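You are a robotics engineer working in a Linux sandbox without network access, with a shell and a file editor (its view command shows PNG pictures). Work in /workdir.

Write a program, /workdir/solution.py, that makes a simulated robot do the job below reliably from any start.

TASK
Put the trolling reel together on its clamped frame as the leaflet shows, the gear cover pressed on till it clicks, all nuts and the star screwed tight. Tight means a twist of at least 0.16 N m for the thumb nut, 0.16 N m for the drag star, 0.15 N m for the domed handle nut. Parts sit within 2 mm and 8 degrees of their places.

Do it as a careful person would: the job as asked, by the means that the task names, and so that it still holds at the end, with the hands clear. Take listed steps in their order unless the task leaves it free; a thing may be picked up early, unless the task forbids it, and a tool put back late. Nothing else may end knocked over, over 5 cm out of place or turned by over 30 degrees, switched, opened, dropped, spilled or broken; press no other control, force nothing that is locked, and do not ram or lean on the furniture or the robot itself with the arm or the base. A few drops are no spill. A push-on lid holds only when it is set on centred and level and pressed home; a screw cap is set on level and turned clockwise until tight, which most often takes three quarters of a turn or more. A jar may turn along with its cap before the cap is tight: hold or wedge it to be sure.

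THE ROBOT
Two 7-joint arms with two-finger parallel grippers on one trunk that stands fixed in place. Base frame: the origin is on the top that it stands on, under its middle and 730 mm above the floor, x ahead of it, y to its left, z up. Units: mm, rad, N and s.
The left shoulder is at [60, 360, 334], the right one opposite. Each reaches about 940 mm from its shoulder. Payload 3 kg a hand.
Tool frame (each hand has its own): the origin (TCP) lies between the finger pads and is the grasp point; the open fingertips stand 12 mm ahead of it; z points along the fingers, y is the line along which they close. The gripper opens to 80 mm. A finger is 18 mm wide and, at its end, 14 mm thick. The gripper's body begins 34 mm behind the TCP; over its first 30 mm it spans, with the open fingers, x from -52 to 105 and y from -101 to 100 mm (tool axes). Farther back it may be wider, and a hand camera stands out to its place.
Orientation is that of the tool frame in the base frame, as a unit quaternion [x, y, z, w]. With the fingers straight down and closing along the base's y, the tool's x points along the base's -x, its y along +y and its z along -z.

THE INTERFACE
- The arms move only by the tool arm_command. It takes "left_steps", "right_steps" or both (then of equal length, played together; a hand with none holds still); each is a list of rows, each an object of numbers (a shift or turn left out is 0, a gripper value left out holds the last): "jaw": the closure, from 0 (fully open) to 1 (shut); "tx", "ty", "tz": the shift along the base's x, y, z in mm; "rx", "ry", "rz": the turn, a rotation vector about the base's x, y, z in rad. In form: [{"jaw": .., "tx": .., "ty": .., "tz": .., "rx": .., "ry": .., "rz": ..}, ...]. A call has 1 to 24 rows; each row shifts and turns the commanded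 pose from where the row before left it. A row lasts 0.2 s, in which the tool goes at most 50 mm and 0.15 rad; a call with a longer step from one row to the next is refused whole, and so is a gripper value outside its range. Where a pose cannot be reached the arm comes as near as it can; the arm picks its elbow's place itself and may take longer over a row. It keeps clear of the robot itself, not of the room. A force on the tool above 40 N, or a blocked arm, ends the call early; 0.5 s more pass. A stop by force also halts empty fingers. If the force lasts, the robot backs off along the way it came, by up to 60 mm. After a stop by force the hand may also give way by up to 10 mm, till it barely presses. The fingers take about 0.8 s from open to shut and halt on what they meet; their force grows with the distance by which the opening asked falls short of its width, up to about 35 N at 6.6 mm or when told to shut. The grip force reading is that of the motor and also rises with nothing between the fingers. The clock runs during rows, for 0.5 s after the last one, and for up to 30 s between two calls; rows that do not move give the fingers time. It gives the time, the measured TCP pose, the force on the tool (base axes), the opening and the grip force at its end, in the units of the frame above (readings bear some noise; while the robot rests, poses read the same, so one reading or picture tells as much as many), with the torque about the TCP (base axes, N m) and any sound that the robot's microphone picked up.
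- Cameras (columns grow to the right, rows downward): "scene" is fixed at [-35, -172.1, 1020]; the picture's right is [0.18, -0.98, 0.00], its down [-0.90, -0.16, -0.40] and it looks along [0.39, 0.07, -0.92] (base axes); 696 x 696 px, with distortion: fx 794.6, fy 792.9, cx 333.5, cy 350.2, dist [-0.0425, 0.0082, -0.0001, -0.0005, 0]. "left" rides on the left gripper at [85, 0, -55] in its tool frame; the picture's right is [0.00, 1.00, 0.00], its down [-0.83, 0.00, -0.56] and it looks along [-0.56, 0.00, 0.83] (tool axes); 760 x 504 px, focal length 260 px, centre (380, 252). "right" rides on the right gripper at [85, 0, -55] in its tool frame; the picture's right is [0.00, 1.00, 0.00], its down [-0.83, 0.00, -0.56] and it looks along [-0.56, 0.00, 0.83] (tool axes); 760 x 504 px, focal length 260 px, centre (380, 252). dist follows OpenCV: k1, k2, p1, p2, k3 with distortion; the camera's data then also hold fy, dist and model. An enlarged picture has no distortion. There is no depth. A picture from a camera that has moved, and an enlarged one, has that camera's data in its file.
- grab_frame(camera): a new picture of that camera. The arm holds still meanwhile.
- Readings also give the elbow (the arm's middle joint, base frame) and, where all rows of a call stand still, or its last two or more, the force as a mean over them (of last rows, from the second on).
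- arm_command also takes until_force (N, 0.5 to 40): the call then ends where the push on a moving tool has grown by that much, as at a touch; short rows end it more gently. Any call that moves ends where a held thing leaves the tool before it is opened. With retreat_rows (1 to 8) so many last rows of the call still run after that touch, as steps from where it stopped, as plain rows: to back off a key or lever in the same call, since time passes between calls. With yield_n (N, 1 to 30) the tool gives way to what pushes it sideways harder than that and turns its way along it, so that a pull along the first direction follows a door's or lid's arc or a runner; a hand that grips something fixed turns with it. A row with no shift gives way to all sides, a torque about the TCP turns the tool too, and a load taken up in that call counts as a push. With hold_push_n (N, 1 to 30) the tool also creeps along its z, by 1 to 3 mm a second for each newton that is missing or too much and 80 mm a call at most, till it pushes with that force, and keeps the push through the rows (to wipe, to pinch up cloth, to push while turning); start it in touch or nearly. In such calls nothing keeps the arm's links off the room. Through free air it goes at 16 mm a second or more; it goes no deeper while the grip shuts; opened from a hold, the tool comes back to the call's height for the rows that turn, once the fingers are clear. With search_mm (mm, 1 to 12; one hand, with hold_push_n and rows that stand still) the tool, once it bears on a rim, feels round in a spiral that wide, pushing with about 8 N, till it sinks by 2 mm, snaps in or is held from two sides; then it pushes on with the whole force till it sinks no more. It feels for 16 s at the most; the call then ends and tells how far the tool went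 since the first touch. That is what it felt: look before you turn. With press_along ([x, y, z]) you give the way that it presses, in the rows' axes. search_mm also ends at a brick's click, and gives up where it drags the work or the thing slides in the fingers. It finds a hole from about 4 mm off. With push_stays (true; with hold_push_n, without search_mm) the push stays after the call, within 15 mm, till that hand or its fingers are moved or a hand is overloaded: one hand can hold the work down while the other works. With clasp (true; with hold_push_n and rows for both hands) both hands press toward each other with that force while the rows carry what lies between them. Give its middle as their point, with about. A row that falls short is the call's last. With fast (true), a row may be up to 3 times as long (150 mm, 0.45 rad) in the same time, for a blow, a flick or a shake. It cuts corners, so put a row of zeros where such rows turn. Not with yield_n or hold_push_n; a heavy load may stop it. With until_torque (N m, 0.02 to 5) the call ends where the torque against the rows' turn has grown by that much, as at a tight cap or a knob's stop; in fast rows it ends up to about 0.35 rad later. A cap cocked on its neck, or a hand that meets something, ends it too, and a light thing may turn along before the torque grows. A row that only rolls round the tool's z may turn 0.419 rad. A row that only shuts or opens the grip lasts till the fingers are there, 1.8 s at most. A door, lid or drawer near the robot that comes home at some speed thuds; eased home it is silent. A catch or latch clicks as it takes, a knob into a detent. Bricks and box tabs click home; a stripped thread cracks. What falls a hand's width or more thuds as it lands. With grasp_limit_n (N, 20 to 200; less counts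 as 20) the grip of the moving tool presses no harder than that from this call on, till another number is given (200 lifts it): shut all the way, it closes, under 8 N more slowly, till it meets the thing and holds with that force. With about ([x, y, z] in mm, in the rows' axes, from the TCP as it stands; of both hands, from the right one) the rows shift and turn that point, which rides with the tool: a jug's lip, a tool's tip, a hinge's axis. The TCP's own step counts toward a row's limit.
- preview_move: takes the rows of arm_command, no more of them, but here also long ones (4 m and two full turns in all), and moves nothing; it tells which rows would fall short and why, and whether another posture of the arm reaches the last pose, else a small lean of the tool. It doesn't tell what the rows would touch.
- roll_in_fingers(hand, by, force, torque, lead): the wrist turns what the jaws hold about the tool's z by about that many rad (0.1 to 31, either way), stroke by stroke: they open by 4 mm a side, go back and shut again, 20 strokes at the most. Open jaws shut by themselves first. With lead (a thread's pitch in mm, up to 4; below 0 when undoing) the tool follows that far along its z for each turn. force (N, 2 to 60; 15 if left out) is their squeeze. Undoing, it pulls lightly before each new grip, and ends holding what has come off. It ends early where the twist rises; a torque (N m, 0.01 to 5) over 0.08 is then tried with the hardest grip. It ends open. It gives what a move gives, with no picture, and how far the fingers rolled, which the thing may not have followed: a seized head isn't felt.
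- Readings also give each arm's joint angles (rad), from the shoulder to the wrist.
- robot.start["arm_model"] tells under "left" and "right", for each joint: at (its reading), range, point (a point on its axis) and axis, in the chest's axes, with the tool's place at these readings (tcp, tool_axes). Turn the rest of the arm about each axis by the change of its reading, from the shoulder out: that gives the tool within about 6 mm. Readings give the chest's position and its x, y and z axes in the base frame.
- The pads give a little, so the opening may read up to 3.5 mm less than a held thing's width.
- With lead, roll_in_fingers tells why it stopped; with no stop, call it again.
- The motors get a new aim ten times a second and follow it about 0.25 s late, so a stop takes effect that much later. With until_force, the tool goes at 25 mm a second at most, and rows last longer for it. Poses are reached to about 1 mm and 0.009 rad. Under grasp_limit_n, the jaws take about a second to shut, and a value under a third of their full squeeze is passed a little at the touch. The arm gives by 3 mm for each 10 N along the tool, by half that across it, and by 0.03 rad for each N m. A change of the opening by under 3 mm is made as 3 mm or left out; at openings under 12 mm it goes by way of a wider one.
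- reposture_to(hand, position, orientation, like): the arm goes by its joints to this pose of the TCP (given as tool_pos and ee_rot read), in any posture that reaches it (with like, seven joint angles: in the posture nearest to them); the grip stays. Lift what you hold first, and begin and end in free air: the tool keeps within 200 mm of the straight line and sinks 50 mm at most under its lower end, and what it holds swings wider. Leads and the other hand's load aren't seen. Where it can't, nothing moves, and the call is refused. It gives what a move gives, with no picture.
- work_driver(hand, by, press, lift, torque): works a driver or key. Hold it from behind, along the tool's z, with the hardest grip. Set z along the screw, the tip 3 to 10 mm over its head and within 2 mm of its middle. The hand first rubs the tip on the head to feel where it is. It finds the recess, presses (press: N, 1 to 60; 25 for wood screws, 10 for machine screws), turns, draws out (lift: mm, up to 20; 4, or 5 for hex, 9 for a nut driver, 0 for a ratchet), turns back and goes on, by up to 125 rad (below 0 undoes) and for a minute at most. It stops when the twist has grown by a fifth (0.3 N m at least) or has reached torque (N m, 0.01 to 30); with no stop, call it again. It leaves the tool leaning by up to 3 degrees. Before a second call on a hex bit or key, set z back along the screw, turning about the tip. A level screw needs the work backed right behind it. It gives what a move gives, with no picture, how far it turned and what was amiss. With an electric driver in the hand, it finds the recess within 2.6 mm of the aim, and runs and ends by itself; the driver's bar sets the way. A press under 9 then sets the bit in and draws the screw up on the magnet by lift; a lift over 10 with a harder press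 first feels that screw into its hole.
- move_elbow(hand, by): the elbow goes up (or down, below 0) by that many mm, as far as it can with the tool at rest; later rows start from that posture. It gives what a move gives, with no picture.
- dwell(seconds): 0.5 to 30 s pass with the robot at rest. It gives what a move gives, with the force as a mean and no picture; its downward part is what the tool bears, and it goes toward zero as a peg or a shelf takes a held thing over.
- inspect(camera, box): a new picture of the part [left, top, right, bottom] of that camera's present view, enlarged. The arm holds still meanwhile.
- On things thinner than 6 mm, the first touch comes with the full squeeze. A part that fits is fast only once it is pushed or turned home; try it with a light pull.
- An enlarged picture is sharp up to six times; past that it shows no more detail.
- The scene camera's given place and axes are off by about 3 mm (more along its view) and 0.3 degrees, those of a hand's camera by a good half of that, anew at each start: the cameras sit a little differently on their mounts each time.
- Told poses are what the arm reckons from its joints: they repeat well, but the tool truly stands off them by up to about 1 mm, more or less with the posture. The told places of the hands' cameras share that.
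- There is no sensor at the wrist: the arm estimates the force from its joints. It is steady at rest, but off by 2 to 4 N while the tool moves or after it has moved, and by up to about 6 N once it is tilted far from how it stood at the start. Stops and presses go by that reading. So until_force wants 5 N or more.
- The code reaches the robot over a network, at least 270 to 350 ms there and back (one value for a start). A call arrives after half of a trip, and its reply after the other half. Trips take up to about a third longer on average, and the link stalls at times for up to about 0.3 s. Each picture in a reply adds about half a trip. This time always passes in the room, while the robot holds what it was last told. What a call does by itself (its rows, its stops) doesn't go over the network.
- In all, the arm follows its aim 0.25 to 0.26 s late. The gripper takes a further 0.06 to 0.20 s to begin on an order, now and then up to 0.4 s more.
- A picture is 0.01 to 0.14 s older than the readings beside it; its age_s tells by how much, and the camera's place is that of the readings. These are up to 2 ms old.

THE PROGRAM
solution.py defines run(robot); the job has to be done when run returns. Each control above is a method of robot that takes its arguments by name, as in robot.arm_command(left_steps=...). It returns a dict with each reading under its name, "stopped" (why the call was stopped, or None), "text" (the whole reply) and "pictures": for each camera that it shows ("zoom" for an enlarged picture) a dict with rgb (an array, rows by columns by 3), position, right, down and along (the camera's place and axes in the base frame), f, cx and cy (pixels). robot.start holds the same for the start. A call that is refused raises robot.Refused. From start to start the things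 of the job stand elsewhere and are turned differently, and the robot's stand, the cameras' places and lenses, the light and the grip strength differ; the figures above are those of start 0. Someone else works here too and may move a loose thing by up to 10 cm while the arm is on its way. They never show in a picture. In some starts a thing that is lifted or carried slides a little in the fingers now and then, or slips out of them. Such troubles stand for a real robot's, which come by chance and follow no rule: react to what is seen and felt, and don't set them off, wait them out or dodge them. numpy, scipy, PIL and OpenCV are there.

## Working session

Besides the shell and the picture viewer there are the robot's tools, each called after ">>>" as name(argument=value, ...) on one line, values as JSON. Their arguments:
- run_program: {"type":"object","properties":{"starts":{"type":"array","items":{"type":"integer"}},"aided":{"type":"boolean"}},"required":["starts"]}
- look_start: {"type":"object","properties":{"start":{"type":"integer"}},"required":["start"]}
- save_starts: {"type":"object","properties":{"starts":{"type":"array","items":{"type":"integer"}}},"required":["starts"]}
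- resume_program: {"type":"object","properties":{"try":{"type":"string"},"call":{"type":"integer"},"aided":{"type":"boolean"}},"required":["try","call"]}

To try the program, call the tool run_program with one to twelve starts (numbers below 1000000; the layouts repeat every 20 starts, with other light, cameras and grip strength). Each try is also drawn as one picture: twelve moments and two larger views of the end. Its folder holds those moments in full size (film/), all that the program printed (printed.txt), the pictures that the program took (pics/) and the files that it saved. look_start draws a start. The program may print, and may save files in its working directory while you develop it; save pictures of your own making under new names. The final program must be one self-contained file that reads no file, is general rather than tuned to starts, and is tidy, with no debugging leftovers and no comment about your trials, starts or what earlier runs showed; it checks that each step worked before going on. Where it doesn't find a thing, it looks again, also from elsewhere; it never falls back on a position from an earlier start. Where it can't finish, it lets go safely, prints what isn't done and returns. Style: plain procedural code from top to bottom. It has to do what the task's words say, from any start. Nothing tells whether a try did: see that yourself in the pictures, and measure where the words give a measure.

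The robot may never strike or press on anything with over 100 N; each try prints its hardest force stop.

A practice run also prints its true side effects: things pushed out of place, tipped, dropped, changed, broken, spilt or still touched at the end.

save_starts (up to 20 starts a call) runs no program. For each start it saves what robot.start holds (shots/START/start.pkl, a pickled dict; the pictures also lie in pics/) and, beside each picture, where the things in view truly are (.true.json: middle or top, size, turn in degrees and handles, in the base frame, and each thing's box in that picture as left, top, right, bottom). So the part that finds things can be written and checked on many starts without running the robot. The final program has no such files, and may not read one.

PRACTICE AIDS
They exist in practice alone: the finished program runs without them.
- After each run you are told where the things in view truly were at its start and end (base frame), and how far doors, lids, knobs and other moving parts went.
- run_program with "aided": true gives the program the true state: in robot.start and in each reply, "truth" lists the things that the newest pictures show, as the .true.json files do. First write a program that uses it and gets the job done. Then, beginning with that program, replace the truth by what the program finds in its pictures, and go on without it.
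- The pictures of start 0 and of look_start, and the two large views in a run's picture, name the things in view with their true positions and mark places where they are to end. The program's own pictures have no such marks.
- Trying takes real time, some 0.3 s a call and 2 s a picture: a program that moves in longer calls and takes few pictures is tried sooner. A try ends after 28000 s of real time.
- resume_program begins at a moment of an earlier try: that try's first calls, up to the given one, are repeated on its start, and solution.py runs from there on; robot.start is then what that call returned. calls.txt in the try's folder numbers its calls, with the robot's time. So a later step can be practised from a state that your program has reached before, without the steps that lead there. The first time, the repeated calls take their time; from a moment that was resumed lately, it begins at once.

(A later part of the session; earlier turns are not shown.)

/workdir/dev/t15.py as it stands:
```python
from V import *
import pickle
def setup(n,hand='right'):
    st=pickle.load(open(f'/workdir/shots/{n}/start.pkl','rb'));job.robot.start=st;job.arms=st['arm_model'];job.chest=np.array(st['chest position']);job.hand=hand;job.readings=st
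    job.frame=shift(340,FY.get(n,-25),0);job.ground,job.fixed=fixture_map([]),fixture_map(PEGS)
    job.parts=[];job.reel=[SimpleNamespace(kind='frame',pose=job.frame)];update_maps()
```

```bash
cd /workdir/dev/src; cat g_job.py; cat ../zdev.py
```

```text
# ---------------------------------------------------------------------------------------------------- handling

def check_hold():
    if abs(reading("grip_width") + 1.1 - job.held.width) > 3.5:
        raise Setback(f"the {job.held.part.kind} is not in the hand as it should be")


def take(part, way, views):
    """Grips the part, after a last look from right above it, and lifts it clear."""
    update_maps(without=part)
    travel(way.over, way.opening)
    last = picture(middle_of(part), SHAPES[part.kind].radius + 10)
    if refined(part.kind, part.pose, [last], [1.5, 1.5, 0.5, 0.01, 0.01, 0.03], (3, 1.5, 0.7))[1] < 0.2:
        raise Setback(f"the {part.kind} has moved")
    change = refined(part.kind, part.pose, [*views, last], [2, 2, 1, 0.003, 0.003, 0.03], (2, 1, 0.6))[0] @ inverse(part.pose)
    goal = change @ way.end @ way.grip
    settle(change @ way.over)
    play(rows_between(tool(), shift(z=4) @ goal, 5) + rows_down(4 + 2 * way.grounded, 1), until_force=7)
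    if tool()[2, 3] > goal[2, 3] + 2.5:
        raise Setback(f"the fingers met something on their way down to the {part.kind}")
    play([jaw_row(0)])
    off_x, _, off_z = (inverse(goal) @ tool())[:3, 3]
    job.held = SimpleNamespace(part=part, grip=way.grip @ shift(x=off_x, z=off_z), width=way.width)
    job.parts = [other for other in job.parts if other is not part]
    check_hold()
    checked(play(rows_between(goal, change @ way.over, 8), until_force=20))
    check_hold()


def has_slid():
    """Looks at the part in the hand, corrects the grip and tells whether that has changed by much."""
    check_hold()
    kind, hand = job.held.part.kind, tool()
    pose = hand @ inverse(job.held.grip)
    views = [picture(placed(pose, SHAPES[kind].middle), SHAPES[kind].radius + 6)]
    found, score = refined(kind, pose, views, [0.5, 0.2, 0.5, 0.004, 0.015, 0.015], (1.5, 0.8, 0.5), axes=hand[:3, :3])
    for x, z, pitch in grid((-4, 0, 4), (0, 5), (-0.2, 0, 0.2)):
        seed = hand @ shift(x=x, z=z) @ turn(y=pitch) @ inverse(job.held.grip)
        other, rival = refined(kind, seed, views, [3, 0.3, 3, 0.004, 0.15, 0.05], (4, 2, 1, 0.5), axes=hand[:3, :3])
        if rival * 0.8 > score:
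            found, score = other, rival * 0.8
    job.held.grip = inverse(found) @ hand
    move, spin = difference(pose, found)
    return norm(move) > 3 or norm(spin) > 0.1


def let_go():
    """Opens the fingers a little and draws them up and away."""
    part, opening = job.held.part, job.held.width + 7
    part.pose, job.held = tool() @ inverse(job.held.grip), None
    play([jaw_row(opening)])
    checked(play(rows_down(-22, 8)))
    return part


def set_aside(spot):
    """Stands the held part on a free spot."""
    travel(shift(z=35) @ spot @ job.held.grip)
    has_slid()
    goal = spot @ job.held.grip
    settle(shift(z=15) @ goal)
    play(rows_down(20, 1.5), until_force=6)
    part = let_go()
    part.pose = at_rest(part.kind, part.pose)
    job.parts.append(part)
    update_maps()


def let_down(height):
    """Feels the held part down till the tool is at the height, and tells whether it got there."""
    for _ in range(2):
        play(rows_down(tool()[2, 3] - height + 1.5, 2), until_force=7)
        if tool()[2, 3] > height + 2.2:
            play(rows_down(0, 1) * 3, hold_push_n=10, search_mm=3, press_along=[0, 0, -1])
        if tool()[2, 3] < height + 2.2:
            return True
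    return False


def put_on(step):
    """Carries the held part to its seat, lets it down on to it and lets go."""
    for _ in range(5):
        ways = reel_puts(step, job.held.grip, job.held.width)
        if not ways:
            break
        seat = ways[0].seat
        travel(shift(z=step.depth + 10) @ seat @ job.held.grip)
        if has_slid():
            continue
        settle(shift(z=step.depth + 3) @ seat @ job.held.grip)
        if let_down((seat @ job.held.grip)[2, 3] + ways[0].short):
            check_hold()
            step.part = let_go()
            step.part.pose = seat
            job.reel.append(step.part)
            return update_maps()
        checked(play(rows_down(tool()[2, 3] - (seat @ job.held.grip)[2, 3] - step.depth - 10, 8)))
    raise Setback(f"the {step.kind} does not go on")


def fetch(part, step, aside=False):
    """Takes the part with the hand that suits it best. Gives the spot to stand it on if it cannot go straight on the reel."""
    way = plan_for(part, step, aside)
    for _ in range(3):
        use(way.hand if way else job.hand)
        views = examine(part)
        way = plan_for(part, step, aside)
        if not way:
            break
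        if way.hand == job.hand:
            take(part, way, views)
            return way.spot
    raise Setback(f"the hand cannot get at the {part.kind}")


def check_seat(step):
    """Makes sure by sight that the step's part is on its seat."""
    pose = seen_on_reel(step, step.part.pose, np.arange(0, step.depth, 3))
    if pose is None or abs(pose[2, 3] - step.seat[2, 3]) > 2:
        job.reel = [part for part in job.reel if part is not step.part]
        step.part = None
        raise Setback(f"the {step.kind} is not on its seat")
    if step.kind == "star":
        step.part.pose = pose


def click_home(step):
    """Presses the cover down with the fingertips on both sides of the sleeve, till it clicks."""
    poses = np.array([step.seat @ shift(z=36) @ downward(yaw * DEG) for yaw in YAWS])
    for force in (20, 30, 38):
        travel_to_best(shift(z=30) @ poses, np.zeros(len(poses)), 25)
        settle(shift(*step.seat[:2, 3], step.seat[2, 3] + 42) @ shift(*-tool()[:3, 3]) @ tool())
        reply = play(rows_down(24, 1), until_force=force)
        checked(play(rows_down(-30, 8)))
        if "snap" in reply["text"] or "click" in reply["text"]:
            return
    raise Setback("the cover does not click")


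def screw(step, stroke, turns, opening):
    """Turns the step's part clockwise, stroke by stroke, by that many turns and then on till it is felt to be tight.

    Tells in how many strokes the twist was felt. On a tight nut the pads slip; the star stops the hand.
    """
    pose, (lead, way_down) = step.part.pose, step.thread
    travel(shift(z=20) @ screw_grip(step, pose, stroke.yaw, stroke.pitch), opening)
    checked(play(rows_down(20, 4), until_force=10))
    turned, felt = 0, 0
    while turned < turns + 2.5 and (felt < 3 or turned < turns + 0.5):
        near_end = turned + stroke.sweep / 2 / np.pi > turns - 0.3
        count = int(np.ceil(stroke.sweep / (0.145 if stroke.pitch or near_end and step.kind == "star" else 0.4)))
        shares = np.linspace(0, stroke.sweep, count + 1)
        sunk = np.minimum(lead * (turned + shares / 2 / np.pi), max(pose[2, 3] - step.seat[2, 3] + way_down, 0))
        poses = [screw_grip(step, shift(z=-depth) @ pose, stroke.yaw - share, stroke.pitch) for depth, share in zip(sunk, shares)]
        rows = [rows_between(*pair, twist=1)[0] for pair in zip(poses, poses[1:])]
        reply = play(rows_between(tool(), poses[0]) + [jaw_row(0)] + rows, until_torque=0.5)
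        missed, twist = not opening - 22 < reading("grip_width") < opening - 4, reading("torque")[2]
        if near_end or reply["stopped"]:
            play([jaw_row(opening)])
            felt += bool(reply["stopped"]) or twist - reading("torque")[2] > 0.12
        if missed or "force" in (reply["stopped"] or ""):
            raise Setback(f"the fingers do not get round with the {step.kind}")
        if reply["stopped"] and step.kind == "star":
            break
        done = np.argmin([row_count(tool(), other) for other in poses])
        turned += max(shares[done], 0.5) / 2 / np.pi
        back = [{key: -value for key, value in row.items()} for row in rows[:done]][::-1]
        checked(play([jaw_row(opening)] + back))
    checked(play(rows_down(-20, 8)))
    return felt


def tighten(step):
    """Screws the step's part down till it is seen to be home and felt to be tight."""
    lead, way_down = step.thread
    home, was_home = step.seat[2, 3] - way_down, False
    opening = 62 if step.kind == "star" else 29
    for _ in range(4):
        update_maps(without=step.part)
        ways = by_hands(strokes, step, opening)
        update_maps()
        if not ways:
            break
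        use(ways[0].hand)
        felt = screw(step, ways[0], max(step.part.pose[2, 3] - home, 0) / lead, opening)
        pose = seen_on_reel(step, shift(z=-way_down) @ step.seat, np.arange(0, way_down + 2, 1.5))
        if pose is None:
            break
        step.part.pose = pose
        is_home = pose[2, 3] < home + 1.0
        if is_home and (felt >= 3 or was_home):
            return update_maps()
        was_home = is_home
    raise Setback(f"the {step.kind} does not get tight")


def recover():
    """Gets the hand free after a setback, and stands what it still holds on a free spot."""
    job.failures.append((job.hand, job.aim))
    if job.held and abs(reading("grip_width") + 1.1 - job.held.width) < 6:
        held = job.held
        update_maps()
        for spot in free_spots(held.part.kind, tool()[:3, 3])[:8]:
            for put in aside_puts(held.part.kind, spot, held.grip, held.width)[:1]:
                return set_aside(put.seat)
    job.held, job.stale = None, job.stale or bool(job.held)
    play([jaw_row(reading("grip_width") + 8)])
    play(rows_down(-25, 8))
    update_maps()


def persist(action, *given):
    """Tries an action till it works, a few times at the most."""
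    for attempt in range(8):
        try:
            return action(*given)
        except Setback as reason:
            print(f"{reason}; trying again")
            if attempt == 7:
                raise
        for _ in range(3):
            try:
                recover()
                break
            except Setback as reason:
                print(reason)


def do_step(step):
    """Does what is left of one step of the leaflet."""
    while not step.part:
        if job.stale or not any(part.kind == step.kind for part in job.parts):
            survey()
        parts = [part for part in job.parts if part.kind == step.kind]
        if not parts:
            raise Setback(f"the {step.kind} was not found")
        spot = fetch(max(parts, key=lambda part: part.score), step)
        if spot is None:
            put_on(step)
        else:
            set_aside(spot)
    check_seat(step)
    if step.kind == "cover":
        click_home(step)
    if step.thread:
        tighten(step)


def clear_the_way(steps):
    """Moves away the parts that the growing reel would shut in."""
    for part in list(job.parts):
        if norm(middle_of(part) - job.frame[:3, 3]) < 220 and shut_in(part, steps):
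            set_aside(fetch(part, next(step for step in steps if step.kind == part.kind), True))


def get_ready():
    set_frame(find_frame())
    job.unseen = 105
    update_maps()
    first = nearest_hand(job.frame[:3, 3])
    use(HANDS[1 - HANDS.index(first)])
    other = calibrate()[0]
    use(first)
    pose, views = calibrate()
    job.biases[other_hand()] += (pose - other)[:3, 3]
    set_frame(pose)
    job.reel = [SimpleNamespace(kind="frame", pose=pose)]
    survey(views)


def run(robot):
    vars(job).update(robot=robot, readings=robot.start, arms=robot.start["arm_model"], chest=np.array(robot.start["chest position"]),
                     hand=HANDS[0], held=None, aim=np.eye(4), frame=np.eye(4), parts=[], reel=[], failures=[], mistakes=[], surveys=0, stale=False,
                     mounts={hand: np.eye(4) for hand in HANDS}, biases={hand: np.zeros(3) for hand in HANDS})
    steps, done = [], 0
    try:
        persist(get_ready)
        steps = leaflet_steps()
        for step in steps:
            if step.kind == "head plate":
                persist(clear_the_way, steps)
            persist(do_step, step)
            done += 1
        print("The reel is put together.")
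    except Setback as reason:
        print(f"Stopped, because {reason}. Not done:", ", ".join(step.kind for step in steps[done:]) or "everything")
    persist(park)


# ======== dev logging
import time as _t
_log=open('log.txt','w',buffering=1);_T0=_t.time();np.set_printoptions(precision=1,suppress=True,linewidth=200)
def note(*a): print('%.0f'%job.readings.get('clock',0),*a,file=_log)
def _ps(p): return f"{p[:3,3]} y{np.arctan2(-p[0,1],p[1,1])/DEG:.1f} t{np.arccos(min(1,abs(p[2,2])))/DEG:.1f}"
_call=call
_calls=[0];_truth={}
def call(name,**g):
    _calls[0]+=1
    try: r=_call(name,**g)
    except Setback as e: note('  REFUSED',name,g.get('position'),str(e)[:230]);raise
    try:
        for t in r.get('truth') or []: _truth[(t['name'],*np.round(np.array(t['centre'])/60).astype(int))]=t
    except Exception as e: note('truth?',e,str(r.get('truth'))[:200])
    if name=='preview_move' and 'fall short' in r['text']: note('  PREVIEW',job.hand[0],_ps(job.aim),r['text'][:200].replace('\n',' '))
    if name in('arm_command','move_elbow'):
        ex=' | '.join(l[:150] for l in r['text'].split('\n') if not l.startswith(('clock','left_','right_','chest','left j','right j','stops so far')))
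        opt=' '.join(f'{k[:9]}={v}' for k,v in g.items() if k in('until_force','until_torque','hold_push_n','search_mm'))
        note('   .',job.hand[0],name[:3],opt,_ps(tool()),'F',reading('ft_force'),'Tz%.2f'%reading('torque')[2],'w',reading('grip_width'),'q3 %.2f q7 %.2f'%tuple(reading('joint angles')[[2,6]]),ex.replace('hand out of reach, approached as far as the arm can','OOR').replace('the force on the tool changed by as much as was asked','UF').replace('the commanded pose','~'))
    return r
_n=[0]
def _ov(view,shape,pose,others=(),size=330):
    into=inverse(eye_of(view))@pose
    u=pixels(view,placed(into,shape.skin));c=(u.min(0)+u.max(0))/2;h=np.ptp(u,axis=0).max()/2*1.3+15
    s=size/2/h;M=np.array([[s,0,size/2-s*c[0]],[0,s,size/2-s*c[1]]])
    im=cv2.warpAffine(view.levels[0][...,::-1],M,(size,size),flags=cv2.INTER_LINEAR)
    im=(255*(im/255.)**.7).astype(np.uint8)
    for p in pixels(view,placed(into,edges_in(view,shape,pose,others)[:,0])): cv2.circle(im,tuple(np.rint((M@[*p,1])*8).astype(int)),8,(0,255,0),-1,cv2.LINE_AA,3)
    return im
_last=[]
_refined=refined
def refined(kind,pose,views,spread,reaches,others=(),axes=np.eye(3)):
    r=_refined(kind,pose,views,spread,reaches,others,axes);_last.append((kind,r[0],r[1],views,others));return r
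def _save(tag,kind,pose,views,others=()):
    _n[0]+=1;im=np.hstack([_ov(v,SHAPES[kind],pose,others) for v in views[:3]]);cv2.putText(im,f'{_n[0]} {tag} {kind}',(2,14),0,.5,(255,255,0),1)
    cv2.imwrite(f'o{_n[0]:03d}_{tag}.jpg',im);return f'o{_n[0]}'
def _tr(f): return ' '.join(f"{t['name']}{t['centre']}y{t.get('yaw')}t{t.get('tilt')};" for t in _truth.values() if f(t))
def _wrap(name,after=None):
    f=globals()[name]
    def g(*a,**k):
        if name in('survey','seen_on_reel'): _truth.clear()
        _last.clear();t=_t.process_time();pre=job.held.grip.copy() if job.held else None
        try: r=f(*a,**k)
        except Setback as e:
            note('SETBACK in',name,':',e)
            if _last and name in('examine','take','check_seat'):
                b=max([l for l in _last if l[0]==_last[0][0]],key=lambda l:l[2]);note('  best',b[0],_ps(b[1]),'%.2f'%b[2],_save('fail',b[0],b[1],b[3],b[4]))
            raise
        if after: note(name,after(r,a,pre),'cpu%.1f'%(_t.process_time()-t))
        _last.clear();return r
    globals()[name]=g
def _ex(r,a,pre):
    p=a[0];sc={}
    for l in _last: sc[l[0]]=max(sc.get(l[0],0),round(float(l[2]),2))
    return f"{p.kind} {_ps(p.pose)} {sc} {_save('ex',p.kind,p.pose,r)}"
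def _sl(r,a,pre):
    k=job.held.part.kind;d=pre@inverse(job.held.grip);d=inverse(job.held.grip)@inverse(inverse(pre));b=max(_last[1:],key=lambda l:l[2])
    e=difference(inverse(pre),inverse(job.held.grip));eb=difference(tool()@inverse(pre),b[1]);R=tool()[:3,:3].T
    return f"{k} {r} d{e[0]} r{e[1]/DEG} tight{_last[0][2]:.2f} loose{b[2]:.2f} d{R@eb[0]} r{R@eb[1]/DEG} {_save('held',k,tool()@inverse(job.held.grip),_last[0][3])}"
def _seen(r,a,pre):
    b=([l for l in _last if l[1] is r] or [max(_last,key=lambda l:l[2])])[0];o=[l[2] for l in _last if abs(l[1][2,3]-b[1][2,3])>1.5]
    return f"{a[0].kind} off{b[1][:3,3]-a[0].seat[:3,3]} {_ps(b[1])} s{b[2]:.2f} next{max(o+[0]):.2f} {_save('seen',b[0],b[1],b[3],b[4])} "+_tr(lambda t:norm(np.array(t['centre'])-placed(b[1],SHAPES[b[0]].middle))<5)
_wrap('examine',_ex);_wrap('has_slid',_sl);_wrap('seen_on_reel',_seen)
_wrap('take',lambda r,a,p:f"{a[0].kind} hover{_last[0][2]:.2f} all{_last[1][2]:.2f} d{_last[1][1][:3,3]-a[0].pose[:3,3]} w{reading('grip_width')}/{a[1].width:.1f}")
_wrap('plan_for',lambda r,a,p:f"{a[0].kind} "+(f"{r.hand} yaw{r.yaw} pitch{r.pitch} open{r.opening} cost{r.cost:.1f} spot{None if r.spot is None else r.spot[:3,3]}" if r else 'NONE'))
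_wrap('find_frame',lambda r,a,p:_ps(r)+str([round(float(l[2]),2) for l in _last]))
_wrap('calibrate',lambda r,a,p:f"{job.hand} {_ps(r[0])} mount{job.mounts[job.hand][:3,3]} s{agreement(SHAPES['frame'],r[0],r[1],.5):.2f}")
_wrap('survey',lambda r,a,p:' '.join(f"{q.kind.split()[0]}({middle_of(q)[0]:.0f},{middle_of(q)[1]:.0f}){q.score:.2f}" for q in job.parts)+'\n%.0f   TRUTH '%job.readings['clock']+_tr(lambda t:t.get('tilt',0)>5))
_wrap('screw',lambda r,a,p:f"{a[0].kind} {job.hand} pitch{a[1].pitch/DEG:.0f} sweep{a[1].sweep/DEG:.0f} turns{a[2]:.1f} felt={r}")
_wrap('do_step',lambda r,a,p:f"DONE {a[0].kind} real{_t.time()-_T0:.0f}")
for _f in('put_on','set_aside','check_seat','click_home','tighten','recover','fetch'): _wrap(_f)

import pickle as _pk
_KEEP=('hand','frame','parts','reel','failures','mistakes','surveys','stale','mounts','biases','arms','chest')
_steps=[]
_ls=leaflet_steps
def leaflet_steps():
    if not _steps: _steps.extend(_ls())
    return _steps
_persist=persist
_skip=[0]
def persist(action,*g):
    nm='ready' if action is get_ready else 'step' if action is do_step else 'other'
    if _skip[0] and nm=='ready':
        import glob;d=min((_pk.load(open(f,'rb')) for f in glob.glob('/workdir/dev/resume/*.pkl')),key=lambda d:abs(d['readings']['clock']-job.robot.start['clock']))
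        note('RESUME',d['n'],d['readings']['clock'],job.robot.start['clock']);vars(job).update(d['job']);_steps.extend(d['steps'][:d['n']]+_ls()[d['n']:]);_skip[0]=d['n'];_calls[0]=d['calls']
        real=job.robot;job.robot=type('P',(),{'start':d['start'],'__getattr__':lambda s,k:getattr(real,k)})()
        job.readings=real.start if 'left_tool_pos' in real.start else d['readings'];job.unseen=0;set_frame(job.frame);return
    if nm=='step':
        n=[s is g[0] for s in _steps].index(True)
        if n<_skip[0]: return
        st={'pictures':{k:{**v,'rgb':np.zeros((*v['rgb'].shape[:2],0))} for k,v in job.robot.start['pictures'].items()}}
        _pk.dump(dict(job={k:getattr(job,k) for k in _KEEP},steps=_steps,n=n,calls=_calls[0],start=st,readings={k:v for k,v in job.readings.items() if k!='pictures'}),open(f'state{n:02d}_{_calls[0]}.pkl','wb'))
        note('== STEP',n,g[0].kind,'call',_calls[0])
    elif action is clear_the_way and _skip[0]>=4: return
    return _persist(action,*g)
_run=run
def run(robot):
    if robot.start.get('clock',1)>0:
        _skip[0]=1;robot.start.setdefault('arm_model',None);robot.start.setdefault('chest position',[0,0,0])
    try: _run(robot)
    finally:
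        import resource;note('END real%.0f cpu%.0f mem%d'%(_t.time()-_T0,_t.process_time(),resource.getrusage(0).ru_maxrss//1024))
```

```bash
cd /workdir/dev; diff src_ctx3/f_look.py src/f_look.py; diff src_ctx3/g_job.py src/g_job.py; cat ed.py V.py lint.py; cat L.sh M.sh
```

```text
22c22
< def look(point, radius, distance, slant=0.0, unlike=None):
---
> def look(point, radius, distance, slant=0.0, unlike=()):
25c25
<     Unlike is a view whose line of sight is to be avoided.
---
>     Unlike lists views whose lines of sight are to be avoided.
37,38c37,38
<     if unlike:
<         costs += 15 * (0.55 - norm(unit(eyes - point) - unit(eye_of(unlike)[:3, 3] - point))).clip(0)
---
>     for view in unlike:
>         costs += 15 * (0.55 - norm(unit(eyes - point) - unit(eye_of(view)[:3, 3] - point))).clip(0)
45c45
<     return [first, look(point, radius, 110 + 1.5 * radius / 2, 40 * DEG, first)]
---
>     return [first, look(point, radius, 110 + 1.5 * radius / 2, 40 * DEG, [first])]
59,61c59
<         job.ground = job.fixed = np.zeros(MAP_SHAPE, np.float32)
<         found = candidates(["stand"], views, np.array([100, min(places) - 250]), np.array([600, max(places) + 250]), True)
<         job.ground = job.fixed = robot_map()
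---
>         found = candidates(["stand"], views, np.array([100, min(places) - 250]), np.array([600, max(places) + 250]), count=5)
97c95
< def survey(views=()):
---
> def survey(views=(), dropped=()):
106c104,112
<     found = candidates(kinds, views, job.frame[:2, 3] - [330, 380], job.frame[:2, 3] + [290, 340], True)
---
>     job.parts, job.unseen = [], 0
>     update_maps()
>     found = candidates(kinds, views, job.frame[:2, 3] - [330, 380], job.frame[:2, 3] + [290, 340], 0, 5, dropped)
>     job.parts = chosen([part for part in doubted(found) if part.score > 0.1])
>     update_maps()
> 
> 
> def doubted(found):
>     """Marks down the candidates that have turned out wrong before."""
109,110c115,120
<     job.parts = chosen([part for part in found if part.score > 0.1], job.reel)[len(job.reel):]
<     job.unseen, job.stale = 0, False
---
>     return found
> 
> 
> def hunt(kind, point):
>     """Looks round the point for a part that may lie any way and on top of anything, and lists it. Tells whether it was there."""
>     use(nearest_hand(job.frame[:3, 3]) if norm(point - shoulder(job.hand)) > 700 else job.hand)
111a122,132
>     point = np.r_[point[:2], job.heights[cells(point)]]
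>     views = [look(point, 110, 210)]
>     for _ in range(2):
>         views.append(look(point, 110, 210, 30 * DEG, views))
>     highest = min(widened(job.heights, 60)[cells(point)], 160)
>     found = [part for base in range(0, int(highest) + 5, 32) for part in candidates([kind], views, point[:2] - 100, point[:2] + 100, base, 3, [kind])]
>     best = max(doubted(found), key=lambda part: part.score, default=None)
>     if best and best.score > 0.25:
>         job.parts.append(best)
>         update_maps()
>     return best and best.score > 0.25
115,124c136,146
<     """Looks at a loose part from close by and corrects its pose. A part that is not there is struck off the list."""
<     point = middle_of(part)
<     views = two_looks(point, SHAPES[part.kind].radius + 15, 0)
<     found = pinned_down(part.kind, views, point)
<     rivals = [pinned_down(kind, views, point, 8) for kind in SMALL if part.kind in SMALL and kind != part.kind]
<     if not found or found.score < max([0.35] + [rival.score - 0.05 for rival in rivals if rival]):
<         job.mistakes.append((part.kind, point))
<         job.stale = True
<         raise Setback(f"the {part.kind} is not where it was seen")
<     part.pose = found.pose
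---
>     """Looks at a loose part from close by and corrects its pose. Gives the views, or None if the part is not there."""
>     views = two_looks(middle_of(part), SHAPES[part.kind].radius + 15, 0)
>     update_maps(without=part)
>     found = pinned_down(part.kind, views, part, 20)
>     rivals = [pinned_down(kind, views, part, 8) for kind in SMALL if part.kind in SMALL and kind != part.kind]
>     there = found and found.score > max([0.35] + [rival.score - 0.05 for rival in rivals if rival])
>     if there:
>         part.pose = found.pose
>     else:
>         job.mistakes.append((part.kind, middle_of(part)))
>         job.parts = [other for other in job.parts if other is not part]
126c148
<     return views
---
>     return views if there else None
66c66
<     part.pose = levelled(part.kind, part.pose)
---
>     part.pose = at_rest(part.kind, part.pose)
def sub(f,a,b,n=1):
    p='/workdir/dev/src/'+f;s=open(p).read();assert s.count(a)>=1,(f,a[:50]);assert n==0 or s.count(a)==n,(f,a[:50],s.count(a));open(p,'w').write(s.replace(a,b))
def between(f,a,b,new):
    p='/workdir/dev/src/'+f;s=open(p).read();i=s.index(a);j=s.index(b,i) if b else len(s);open(p,'w').write(s[:i]+new+s[j:])
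"""dev helpers: loads the source pieces as one module"""
import sys,glob,json,types,cv2,numpy as np,os,time
sys.path.insert(0,'/workdir/dev')
import vt,mock
from mont import mont
S=types.ModuleType('S')
for f in sorted(glob.glob('/workdir/dev/src/*.py')): exec(compile(open(f).read(),f,'exec'),S.__dict__)
globals().update({k:v for k,v in S.__dict__.items() if not k.startswith('__')})
np.set_printoptions(precision=2,suppress=True,linewidth=170)
job.mounts={k:np.eye(4) for k in('left','right','scene')};job.biases={k:np.zeros(3) for k in job.mounts};job.failures=[];job.unseen=0;job.held=None;job.hard_places=[]
import pickle;job.robot=SimpleNamespace(start=pickle.load(open('/workdir/shots/0/start.pkl','rb')))
NAMES={'reel pillar':'pillar','reel foot':'foot','wound reel spool':'spool','reel head plate':'head plate','small pinion':'pinion','main gear':'main gear','black drag washer':'black washer','steel washer':'steel washer','white spacer sleeve':'sleeve','reel handle':'handle','thumb nut':'thumb nut','gear cover':'cover','drag star':'star','domed handle nut':'domed nut'}
FY={3:-225,13:-225,6:-425,10:-425}
RUNS={int(d.split('start')[1]):d for d in sorted(glob.glob('/workdir/runs/01[56]_*'))}
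def zooms(d):
    fs=sorted(glob.glob(d+'/pics/*_zoom.png'),key=lambda f:int(os.path.basename(f).split('_')[0]))
    out=[]
    for f in fs:
        v=view_of(vt.load(f),'right');v.name=os.path.basename(f)[:-9];out.append(v)
    return out
def true_parts(n):
    out=[]
    for t in mock.truth(n):
        if t['name'] in NAMES:
            k=NAMES[t['name']];yaw=(t['yaw']+90)*DEG
            if k=='cover': yaw=(t['yaw']+90)*DEG
            out.append(SimpleNamespace(kind=k,centre=np.array(t['centre']),tilt=t['tilt'],pose=shift(*t['centre'])@turn(z=yaw)@shift(*-SHAPES[k].middle)))
    return out
def overlay(view,shape,pose,size=400,pad=8,others=(),gamma=.7,text='',col=(0,255,0)):
    into=inverse(eye_of(view))@pose
    u=pixels(view,placed(into,shape.skin));c=(u.min(0)+u.max(0))/2;h=np.ptp(u,axis=0).max()/2*1.15+pad
    s=size/2/h;M=np.array([[s,0,size/2-s*c[0]],[0,s,size/2-s*c[1]]])
    im=cv2.warpAffine(view.levels[0][...,::-1],M,(size,size),flags=cv2.INTER_CUBIC)
    im=(255*(im/255.)**gamma).astype(np.uint8)
    e=edges_in(view,shape,pose,others)
    for p in pixels(view,placed(into,e[:,0])):
        cv2.circle(im,tuple(np.rint((M@[*p,1])*8).astype(int)),9,col,-1,cv2.LINE_AA,3)
    cv2.putText(im,text,(2,14),0,.5,(255,255,0),1)
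    return im
def calibrated(n):
    Z=zooms(RUNS[n]);job.mounts['right']=np.eye(4)
    job.frame=fit(SHAPES['frame'],shift(340,FY.get(n,-25),0),Z[9:14],[5,5,1,.003,.003,.05],(6,3,1.5,.8,.6),mount=True)
    job.ground,job.fixed=fixture_map([]),fixture_map(PEGS)
    return Z
def sees(v,p,minpx=0):
    l=placed(inverse(eye_of(v)),p);return l[2]>0 and in_picture(v,pixels(v,l),20) and v.f/l[2]>minpx
def closeups(Z,p):
    """close-up views aimed at a true part"""
    out=[]
    for v in Z[14:]:
        l=placed(inverse(eye_of(v)),p.centre);u=pixels(v,l)
        if l[2]>0 and norm((u-v.size/2)/v.size)<.13: out.append(v)
    return out
def fit_true(p,vs,shape=None):
    s=shape or SHAPES[p.kind];q=shift(*(job.frame[:3,3]-[340,round((job.frame[1,3]+25)/200)*200-25,0]))@p.pose
    opts=[q]
    if p.kind=='pinion': opts=[q@turn(z=a*DEG) for a in(0,6.4,12.8,19.2)]
    if p.kind in('cover',): opts=[q,shift(*placed(q,s.middle))@turn(z=np.pi)@shift(*-placed(q,s.middle))@q]
    if p.kind=='star': opts=[q,q@turn(z=np.pi/6)]
    r=[fit(s,o,vs,[2,2,1,.003,.003,.05],(2,1,.5)) for o in opts]
    sc=[agreement(p.kind,o,vs,.3) for o in r]
    return r[np.argmax(sc)],max(sc)
"""report global names that are used but never defined"""
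import sys,symtable,builtins
src=open(sys.argv[1] if len(sys.argv)>1 else 'solution.py').read()
top=symtable.symtable(src,'s','exec')
have={s.get_name() for s in top.get_symbols() if s.is_assigned() or s.is_imported() or s.is_namespace()}|set(dir(builtins))
used=set()
def walk(t):
    for s in t.get_symbols():
        if s.is_referenced() and (s.is_global() or t is top):
            used.add(s.get_name())
            if s.get_name() not in have: print('undefined',s.get_name(),'in',t.get_name())
    for c in t.get_children(): walk(c)
walk(top)
if len(sys.argv)>2: print('unused',sorted(have-set(dir(builtins))-used))
#!/bin/bash
# L.sh RUN [from] [to] : log without motion lines
awk -v a=${2:-0} -v b=${3:-99999} '$1>=a && $1<=b' /workdir/runs/$1/log.txt | grep -v '^[0-9]*    \.' | cut -c1-${W:-200}
#!/bin/bash
awk -v a=${2:-0} -v b=${3:-99999} '$1>=a && $1<=b' /workdir/runs/$1/log.txt | sed -e 's/   */ /g' -e 's/\[ /[/g' | cut -c1-${W:-220}
```

```bash
cd /workdir/dev; cat t16.py t23.py; ls ../runs; ls ../v | head -30; ls ../shots | head -50
```

```text
from t15 import *
import pickle
fits=[r for f in glob.glob('/tmp/cl?.pkl') for r in pickle.load(open(f,'rb'))]
def parts_of(n):
    P=true_parts(n)
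    for p in P:
        if p.tilt>3 or p.kind in('cover','star'):
            r=[r for r in fits if r['n']==n and r['kind']==p.kind and norm(r['c']-p.centre)<2]
            if r:
                q=r[0]['pose'];p.pose=shift(*(p.centre-placed(q,SHAPES[p.kind].middle)))@q
    return P

def sequence(n,verbose=False):
    setup(n,'right');job.parts=parts_of(n);job.failures=[];out=[];T=time.time()
    steps=leaflet_steps()
    for step in steps:
        if step.kind=='head plate':
            for p in job.parts:
                if p.kind!='head plate' and norm(p.pose[:2,3]-job.frame[:2,3])<220 and shut_in(p,steps):
                    w=plan_for(p,[s for s in steps if s.kind==p.kind][0],True)
                    out.append(f"EARLY {p.kind}({p.centre[0]:.0f},{p.centre[1]:.0f}) "+(f"{w.hand[0]}{w.pitch}>({w.spot[0,3]:.0f},{w.spot[1,3]:.0f});" if w else 'NONE;'))
                    if w: p.pose=at_rest(p.kind,w.spot)
        cand=[p for p in job.parts if p.kind==step.kind]
        if cand:
            p=cand[0];s=''
            for k in range(3):
                w=plan_for(p,step,False)
                if w is None: s+=' NONE';break
                job.hand=w.hand;s+=f" {w.hand[0]}{w.pitch}/{w.cost:.0f}"
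                if w.spot is None: break
                s+=f">({w.spot[0,3]:.0f},{w.spot[1,3]:.0f})";p.pose=at_rest(p.kind,w.spot)
            if verbose or not((s[2]=='0' or s[2:4]=='10' or s[2:5]=='-10') and '>' not in s and w.cost<11): out.append(f"{p.kind}({p.centre[0]:.0f},{p.centre[1]:.0f}){'T' if p.tilt>3 else ''}:{s};")
            job.parts=[q for q in job.parts if q is not p]
        step.part=SimpleNamespace(kind=step.kind,pose=step.seat)
        if step.thread:
            update_maps();k=by_hands(strokes,step,62 if step.kind=='star' else 29)
            if not k: out.append('NOSTROKE '+step.kind)
            elif k[0].pitch or k[0].sweep<1.8: out.append(f"stroke {k[0].hand[0]} {k[0].pitch/DEG:.0f} {k[0].sweep/DEG:.0f};")
            if k: job.hand=k[0].hand
            step.part.pose=shift(z=-step.thread[1])@step.seat
        job.reel.append(step.part)
    print(n,'%.0fs'%(time.time()-T),' '.join(out),flush=True)
if __name__=='__main__':
    for n in map(int,sys.argv[1:]): sequence(n)
from t16 import *
import collections
def why(n,kind,near,upto=None):
    setup(n,'right');job.parts=parts_of(n);steps=leaflet_steps()
    for s in steps[:upto or 0]:
        job.reel.append(SimpleNamespace(kind=s.kind,pose=s.seat))
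    p=min([q for q in job.parts if q.kind==kind],key=lambda q:norm(q.centre[:2]-near))
    job.parts=[q for q in job.parts if q is p or q.kind not in [s.kind for s in steps[:upto or 0]]]
    update_maps(without=p);G=grips_on(p);print(n,kind,p.centre,'axis',p.pose[:3,2],'x',p.pose[:3,0],len(G),'grips; near:',[(q.kind,q.centre[:2]) for q in job.parts if q is not p and norm(q.centre-p.centre)<130])
    for job.hand in HANDS:
        c=collections.defaultdict(list)
        for w in G:
            P=np.array([w.end@w.grip,w.over]);J,R=postures(P)
            op=(w.width,min(80,w.width+7));f=np.vstack([box_skin(*b,4) for b in finger_boxes(op,3.5)])
            r='reach' if not R.all() else 'arm' if not arm_clear(P,J).all() else 'fing' if headroom(job.maps[2],P,f).min()<-.6 else 'hand' if headroom(job.maps[2],P,HAND_POINTS).min()<2 else 'OK'
            c[r].append((int(w.pitch),int(yaw_of(w.over)/DEG)))
        print(' ',job.hand,{k:(len(v),sorted(set(a for a,b in v)) if k!='OK' else v[:12]) for k,v in c.items()})
    return p,G
if __name__=='__main__':
    why(0,'thumb nut',(86,41),5);why(6,'foot',(196,-369));why(11,'foot',(484,237))
002_start0
003_start0
004_start16
005_start1
006_start1
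007_start1
008_start1
009_start1
010_start1
011_start1
012_start1
013_start1
014_start1
015_start1
015_start17
015_start3
015_start6
016_start10
016_start11
016_start12
016_start13
016_start16
016_start17
016_start18
016_start19
016_start2
016_start5
016_start6
016_start9
017_start0
017_start6
018_start6
019_start0
019_start6
020_start21
020_start27
021_start22
021_start27
021_start34
022_start41
022_start43
022_start44
022_start46
022_start49
022_start52
022_start56
022_start57
023_start44
024_start27
025_start44
026_start6
027_start6
a.png
b.png
sc0.png
sc1.png
sc2.png
sc3.png
sc4.png
0
1
10
11
12
13
14
15
16
17
18
19
2
3
4
5
6
7
8
9
```

```bash
cd /workdir; cat dev/x_probe.py | head -60; grep -h -o "heard: [a-z ,]*" runs/02*/log.txt | sort | uniq -c; grep -h -i -B0 -A1 "roll" runs/025_start44/*.txt | cut -c1-330 | head -30
```

```text
def run(robot):
    vars(job).update(robot=robot, readings=robot.start, arms=robot.start["arm_model"], chest=np.array(robot.start["chest position"]),
                     hand=HANDS[0], held=None, aim=np.eye(4), parts=[], reel=[], failures=[], mistakes=[], surveys=0,
                     mounts={hand: np.eye(4) for hand in HANDS}, biases={hand: np.zeros(3) for hand in HANDS})
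    import json
    far=robot.start['pictures']['scene']['position'][1]>100
    job.unseen=0;set_frame(shift(340,-425 if far else -25,0));job.unseen=105;update_maps();out=[];rs=np.random.RandomState(1)
    def prev(goal,tag):
        m,s=difference(tool(),goal);rows=[dict(zip(("tx","ty","tz","rx","ry","rz"),map(float,np.r_[m,s])))]
        r=robot.preview_move(**{job.hand+'_steps':rows});out.append(dict(tag=tag,hand=job.hand,pose=goal.tolist(),text=r['text']))
    def stow():
        q=np.array([-2.45,0,0.95,2.0,0,1.14,-.0]);P=chain(q[None])[2][0];note(P[:3,3])
        travel(P);r=call('reposture_to',hand=job.hand,position=P[:3,3],orientation=Rotation.from_matrix(P[:3,:3]).as_quat(),like=q);note(reading('joint angles'),reading('elbow'))
    for job.hand in HANDS[::-1]: stow()
    for job.hand in (['left'] if far else HANDS):
        for yaw0 in ((0,-60,-120,180) if far else (0,70,-70,180)):
            try: travel(shift(330,-230,200)@downward(yaw0*DEG) if far else shift(260,0,200)@downward(yaw0*DEG))
            except Setback as e: note(e);continue
            n=0
            for _ in range(1500):
                a=rs.uniform(-.6,1.3) if far else rs.uniform(-1.3,1.3);r=rs.uniform(110,270) if far else rs.uniform(80,170)
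                c=np.array([60,-360]) if far else np.zeros(2)
                g=shift(*(c+r*np.array([np.cos(a),np.sin(a)])),rs.choice([14,50,113] if far else [14,14,60]))@downward((yaw0+rs.uniform(-35,35))*DEG,rs.uniform(-25,50)*DEG)
                q,ok=postures(g)
                if ok[0] and abs(q[0,6]-reading('joint angles')[6])<2:
                    prev(g,0);n+=1
                    if n>=(130 if far else 70): break
        stow()
    json.dump(out,open('probe.json','w'))
      2 heard: snap 
      1 heard: thud 
419 827.4 s roll_in_fingers
420 827.8 s inspect
--
422 843.1 s roll_in_fingers
423 843.4 s inspect
--
425 851.7 s roll_in_fingers
426 852.1 s inspect
--
428 860.9 s roll_in_fingers
429 861.2 s inspect
--
432 870.8 s roll_in_fingers
433 871.1 s inspect
--
463 927.4 s roll_in_fingers
464 927.7 s inspect
--
468 946.0 s roll_in_fingers
469 946.3 s inspect
--
471 954.9 s roll_in_fingers
472 955.2 s inspect
--
476 965.7 s roll_in_fingers
477 966.0 s inspect
--
479 974.5 s roll_in_fingers
480 974.8 s inspect
--
```

```bash
cd /workdir; for r in runs/022_*; do echo $r; grep -h "screw star\|SETBACK\|END\|heard" $r/log.txt | cut -c1-150 | awk '{ $1=$1 };1' | head -12; done 2>&1 | cut -c1-170 | head -90
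```

```text
runs/022_start41
157 SETBACK in examine : the foot is not where it was seen
157 SETBACK in fetch : the foot is not where it was seen
157 SETBACK in do_step : the foot is not where it was seen
293 SETBACK in check_seat : the foot is not on its seat
293 SETBACK in do_step : the foot is not on its seat
382 SETBACK in examine : the foot is not where it was seen
382 SETBACK in fetch : the foot is not where it was seen
382 SETBACK in do_step : the foot is not where it was seen
477 SETBACK in examine : the foot is not where it was seen
477 SETBACK in fetch : the foot is not where it was seen
477 SETBACK in do_step : the foot is not where it was seen
550 SETBACK in examine : the foot is not where it was seen
runs/022_start43
215 SETBACK in take : the hand was stopped: stopped in row 4 (left hand): the held thing left the tool; the commanded pose is now the measured one
215 SETBACK in fetch : the hand was stopped: stopped in row 4 (left hand): the held thing left the tool; the commanded pose is now the measured one
215 SETBACK in do_step : the hand was stopped: stopped in row 4 (left hand): the held thing left the tool; the commanded pose is now the measured one
405 SETBACK in put_on : the hand was stopped: stopped in row 1 (left hand): the held thing left the tool; the commanded pose is now the measured one
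405 SETBACK in do_step : the hand was stopped: stopped in row 1 (left hand): the held thing left the tool; the commanded pose is now the measured one
1129 . l arm [ 372.9 -140.2 146.4] y-16.8 t0.4 F [-0.8 1. -1.2] Tz-0.11 w 0.0 q3 0.23 q7 0.81 heard: thud | stopped in row 5 (left hand): the h
1129 SETBACK in put_on : the hand was stopped: stopped in row 5 (left hand): the held thing left the tool; the commanded pose is now the measured one
1129 SETBACK in do_step : the hand was stopped: stopped in row 5 (left hand): the held thing left the tool; the commanded pose is now the measured one
1496 SETBACK in take : the thumb nut is not in the hand as it should be
1496 SETBACK in fetch : the thumb nut is not in the hand as it should be
1496 SETBACK in do_step : the thumb nut is not in the hand as it should be
1498 SETBACK in set_aside : the hand was stopped: stopped in row 1 (left hand): the force on the tool passed its limit at 48 N (the readings are from
runs/022_start44
480 SETBACK in examine : the thumb nut is not where it was seen
480 SETBACK in fetch : the thumb nut is not where it was seen
480 SETBACK in do_step : the thumb nut is not where it was seen
1777 SETBACK in click_home : the hand fell short of its pose
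1777 SETBACK in do_step : the hand fell short of its pose
1789 SETBACK in check_seat : the cover is not on its seat
1789 SETBACK in do_step : the cover is not on its seat
1841 SETBACK in do_step : the cover was not found
1883 SETBACK in do_step : the cover was not found
1928 SETBACK in do_step : the cover was not found
1985 SETBACK in do_step : the cover was not found
2040 SETBACK in do_step : the cover was not found
runs/022_start46
202 SETBACK in fetch : the hand cannot get at the foot
202 SETBACK in do_step : the hand cannot get at the foot
218 SETBACK in fetch : the hand cannot get at the foot
218 SETBACK in do_step : the hand cannot get at the foot
236 SETBACK in fetch : the hand cannot get at the foot
236 SETBACK in do_step : the hand cannot get at the foot
256 SETBACK in fetch : the hand cannot get at the foot
256 SETBACK in do_step : the hand cannot get at the foot
271 SETBACK in fetch : the hand cannot get at the foot
271 SETBACK in do_step : the hand cannot get at the foot
286 SETBACK in fetch : the hand cannot get at the foot
286 SETBACK in do_step : the hand cannot get at the foot
runs/022_start49
228 SETBACK in check_seat : the foot is not on its seat
228 SETBACK in do_step : the foot is not on its seat
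310 SETBACK in examine : the foot is not where it was seen
310 SETBACK in fetch : the foot is not where it was seen
310 SETBACK in do_step : the foot is not where it was seen
349 SETBACK in do_step : the foot was not found
464 SETBACK in examine : the foot is not where it was seen
464 SETBACK in fetch : the foot is not where it was seen
464 SETBACK in do_step : the foot is not where it was seen
529 SETBACK in do_step : the foot was not found
644 SETBACK in examine : the foot is not where it was seen
644 SETBACK in fetch : the foot is not where it was seen
runs/022_start52
1871 SETBACK in examine : the cover is not where it was seen
1871 SETBACK in fetch : the cover is not where it was seen
1871 SETBACK in do_step : the cover is not where it was seen
1973 SETBACK in take : there is no clear way for the hand
1973 SETBACK in fetch : there is no clear way for the hand
1973 SETBACK in do_step : there is no clear way for the hand
1999 SETBACK in take : there is no clear way for the hand
1999 SETBACK in fetch : there is no clear way for the hand
1999 SETBACK in do_step : there is no clear way for the hand
2163 SETBACK in check_seat : the cover is not on its seat
2163 SETBACK in do_step : the cover is not on its seat
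2216 SETBACK in do_step : the cover was not found
runs/022_start56
423 SETBACK in fetch : the hand cannot get at the sleeve
549 SETBACK in fetch : the hand cannot get at the thumb nut
549 SETBACK in do_step : the hand cannot get at the thumb nut
574 SETBACK in fetch : the hand cannot get at the thumb nut
574 SETBACK in do_step : the hand cannot get at the thumb nut
608 SETBACK in fetch : the hand cannot get at the thumb nut
608 SETBACK in do_step : the hand cannot get at the thumb nut
637 SETBACK in fetch : the hand cannot get at the thumb nut
637 SETBACK in do_step : the hand cannot get at the thumb nut
666 SETBACK in fetch : the hand cannot get at the thumb nut
666 SETBACK in do_step : the hand cannot get at the thumb nut
```

```bash
cd /workdir; grep -v '^[0-9]*    \.' runs/025_start44/log.txt | grep -i "roll\|twist" | cut -c1-330 | head -14; grep -h "heard" runs/02*/log.txt | cut -c1-200;  W=210 dev/L.sh 022_start49 195 312; W=210 dev/L.sh 022_start41 250 300
```

```text
827 X roll 0.16 dt12.5 dyaw-18.8 fingers rolled: 0.192 | strokes: 2 | stopped: the twist at the wrist rose to the torque asked for thumb nut[289.0, -25.0, 101.0]y-179.0t0;
843 X roll 0.2 dt13.7 dyaw-24.6 fingers rolled: 0.262 | strokes: 2 | stopped: the twist at the wrist rose to the torque asked for thumb nut[289.0, -25.0, 101.0]y175.0t0;
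852 X roll 0.25 dt6.6 dyaw-39.8 fingers rolled: 0.698 | strokes: 1 thumb nut[289.0, -25.0, 101.0]y171.0t0;
861 X roll 0.3 dt6.7 dyaw-40.0 fingers rolled: 0.698 | strokes: 1 thumb nut[289.0, -25.0, 101.0]y170.0t0;
871 X roll 0.4 dt6.5 dyaw-40.3 fingers rolled: 0.698 | strokes: 1 thumb nut[289.0, -25.0, 101.0]y170.0t0;
927 X roll 0.16 dt13.3 dyaw-21.4 fingers rolled: 0.192 | strokes: 2 | stopped: the twist at the wrist rose to the torque asked for thumb nut[289.0, -25.0, 101.0]y178.0t0;
946 X roll 0.2 dt14.4 dyaw-31.7 fingers rolled: 0.471 | strokes: 2 | stopped: the twist at the wrist rose to the torque asked for thumb nut[289.0, -25.0, 101.0]y170.0t0;
955 X roll 0.25 dt6.7 dyaw-40.0 fingers rolled: 0.698 | strokes: 1 thumb nut[289.0, -25.0, 101.0]y170.0t0;
966 X roll 0.3 dt6.4 dyaw-40.3 fingers rolled: 0.698 | strokes: 1 thumb nut[289.0, -25.0, 101.0]y170.0t0;
974 X roll 0.4 dt6.4 dyaw-39.9 fingers rolled: 0.698 | strokes: 1 thumb nut[289.0, -25.0, 101.0]y170.0t0;
1030 X roll 0.16 dt12.7 dyaw-19.9 fingers rolled: 0.192 | strokes: 2 | stopped: the twist at the wrist rose to the torque asked for thumb nut[289.0, -25.0, 101.0]y179.0t0;
1045 X roll 0.2 dt13.8 dyaw-29.6 fingers rolled: 0.384 | strokes: 2 | stopped: the twist at the wrist rose to the torque asked for thumb nut[289.0, -25.0, 101.0]y170.0t0;
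1062 X roll 0.25 dt14.7 dyaw-41.4 fingers rolled: 0.698 | strokes: 2 thumb nut[289.0, -25.0, 101.0]y169.0t0;
1080 X roll 0.3 dt14.8 dyaw-42.0 fingers rolled: 0.698 | strokes: 2 thumb nut[289.0, -25.0, 101.0]y169.0t0;
1733    . l arm until_for=30 [368.8 -26.1 130.2] y30.0 t0.3 F [-0.4 -0.5  3.8] Tz-0.10 w 25.5 q3 0.20 q7 1.47 heard: snap | stopped in row 20 (left hand): UF; ~ now lies on the row's line, as far alon
1129    . l arm  [ 372.9 -140.2  146.4] y-16.8 t0.4 F [-0.8  1.  -1.2] Tz-0.11 w 0.0 q3 0.23 q7 0.81 heard: thud | stopped in row 5 (left hand): the held thing left the tool; ~ is now the measured one
2515    . l arm until_for=20 [ 369.4 -227.1  130.8] y150.3 t0.1 F [-0.9  0.2  0.2] Tz0.12 w 25.4 q3 0.27 q7 -2.44 heard: snap | stopped in row 17 (left hand): UF; ~ now lies on the row's line, as far 
199 take foot hover0.82 all0.67 d[ 0.1  0.  -0.7] w11.0/11.6 cpu0.3
204 has_slid foot False d[-1.2  0.1  1. ] r[-0.5 -0.3  0.8] tight0.92 loose0.92 d[-1.6  0.1  1.3] r[-0.5 -0.3  0.7] o2 cpu0.5
228 seen_on_reel foot off[ 1.5 -1.5  2. ] [288.6 -26.8  32. ] y0.9 t0.8 s0.73 next0.50 o3 reel foot[284.0, -25.0, 58.0]y-89.0t0; cpu1.9
228 SETBACK in check_seat : the foot is not on its seat
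228 SETBACK in do_step : the foot is not on its seat
279 survey spool(449,-331)0.75 head(444,-194)0.66 handle(227,-158)0.66 star(329,-261)0.70 pillar(414,165)0.70 cover(161,-47)0.65 pillar(414,99)0.66 sleeve(318,-191)0.75 domed(168,73)0.69 thumb(490,10)0.67 pinio
279   TRUTH thumb nut[379.0, 251.0, 11.0]y-1.0t90; cpu18.0
279 plan_for foot right yaw0 pitch0 open48 cost3.1 spotNone cpu0.7
310 SETBACK in examine : the foot is not where it was seen
310   best foot [ 531.  -240.7   16.9] y-0.3 t0.2 0.47 o4
310 SETBACK in fetch : the foot is not where it was seen
310 SETBACK in do_step : the foot is not where it was seen
261 take foot hover0.66 all0.57 d[ 0.3  0.1 -0. ] w11.0/11.6 cpu0.6
265 has_slid foot True d[-1.1 -0.3  3.4] r[ 0.1 -0.3 -0. ] tight0.49 loose0.89 d[-1.1 -0.3  3.4] r[ 0.1 -0.3 -0. ] o3 cpu0.6
268 has_slid foot False d[ 0.2 -0.2  0.3] r[ 0. -0. -0.] tight0.90 loose0.90 d[ 0.3 -0.2  0.3] r[ 0.1 -0.   0. ] o4 cpu0.5
293 seen_on_reel foot off[ 0.1  1.2 -2.3] [290.4 -25.7  27.7] y0.5 t0.9 s0.70 next0.42 o5 reel foot[284.0, -25.0, 58.0]y-90.0t0; cpu2.2
293 SETBACK in check_seat : the foot is not on its seat
293 SETBACK in do_step : the foot is not on its seat
```

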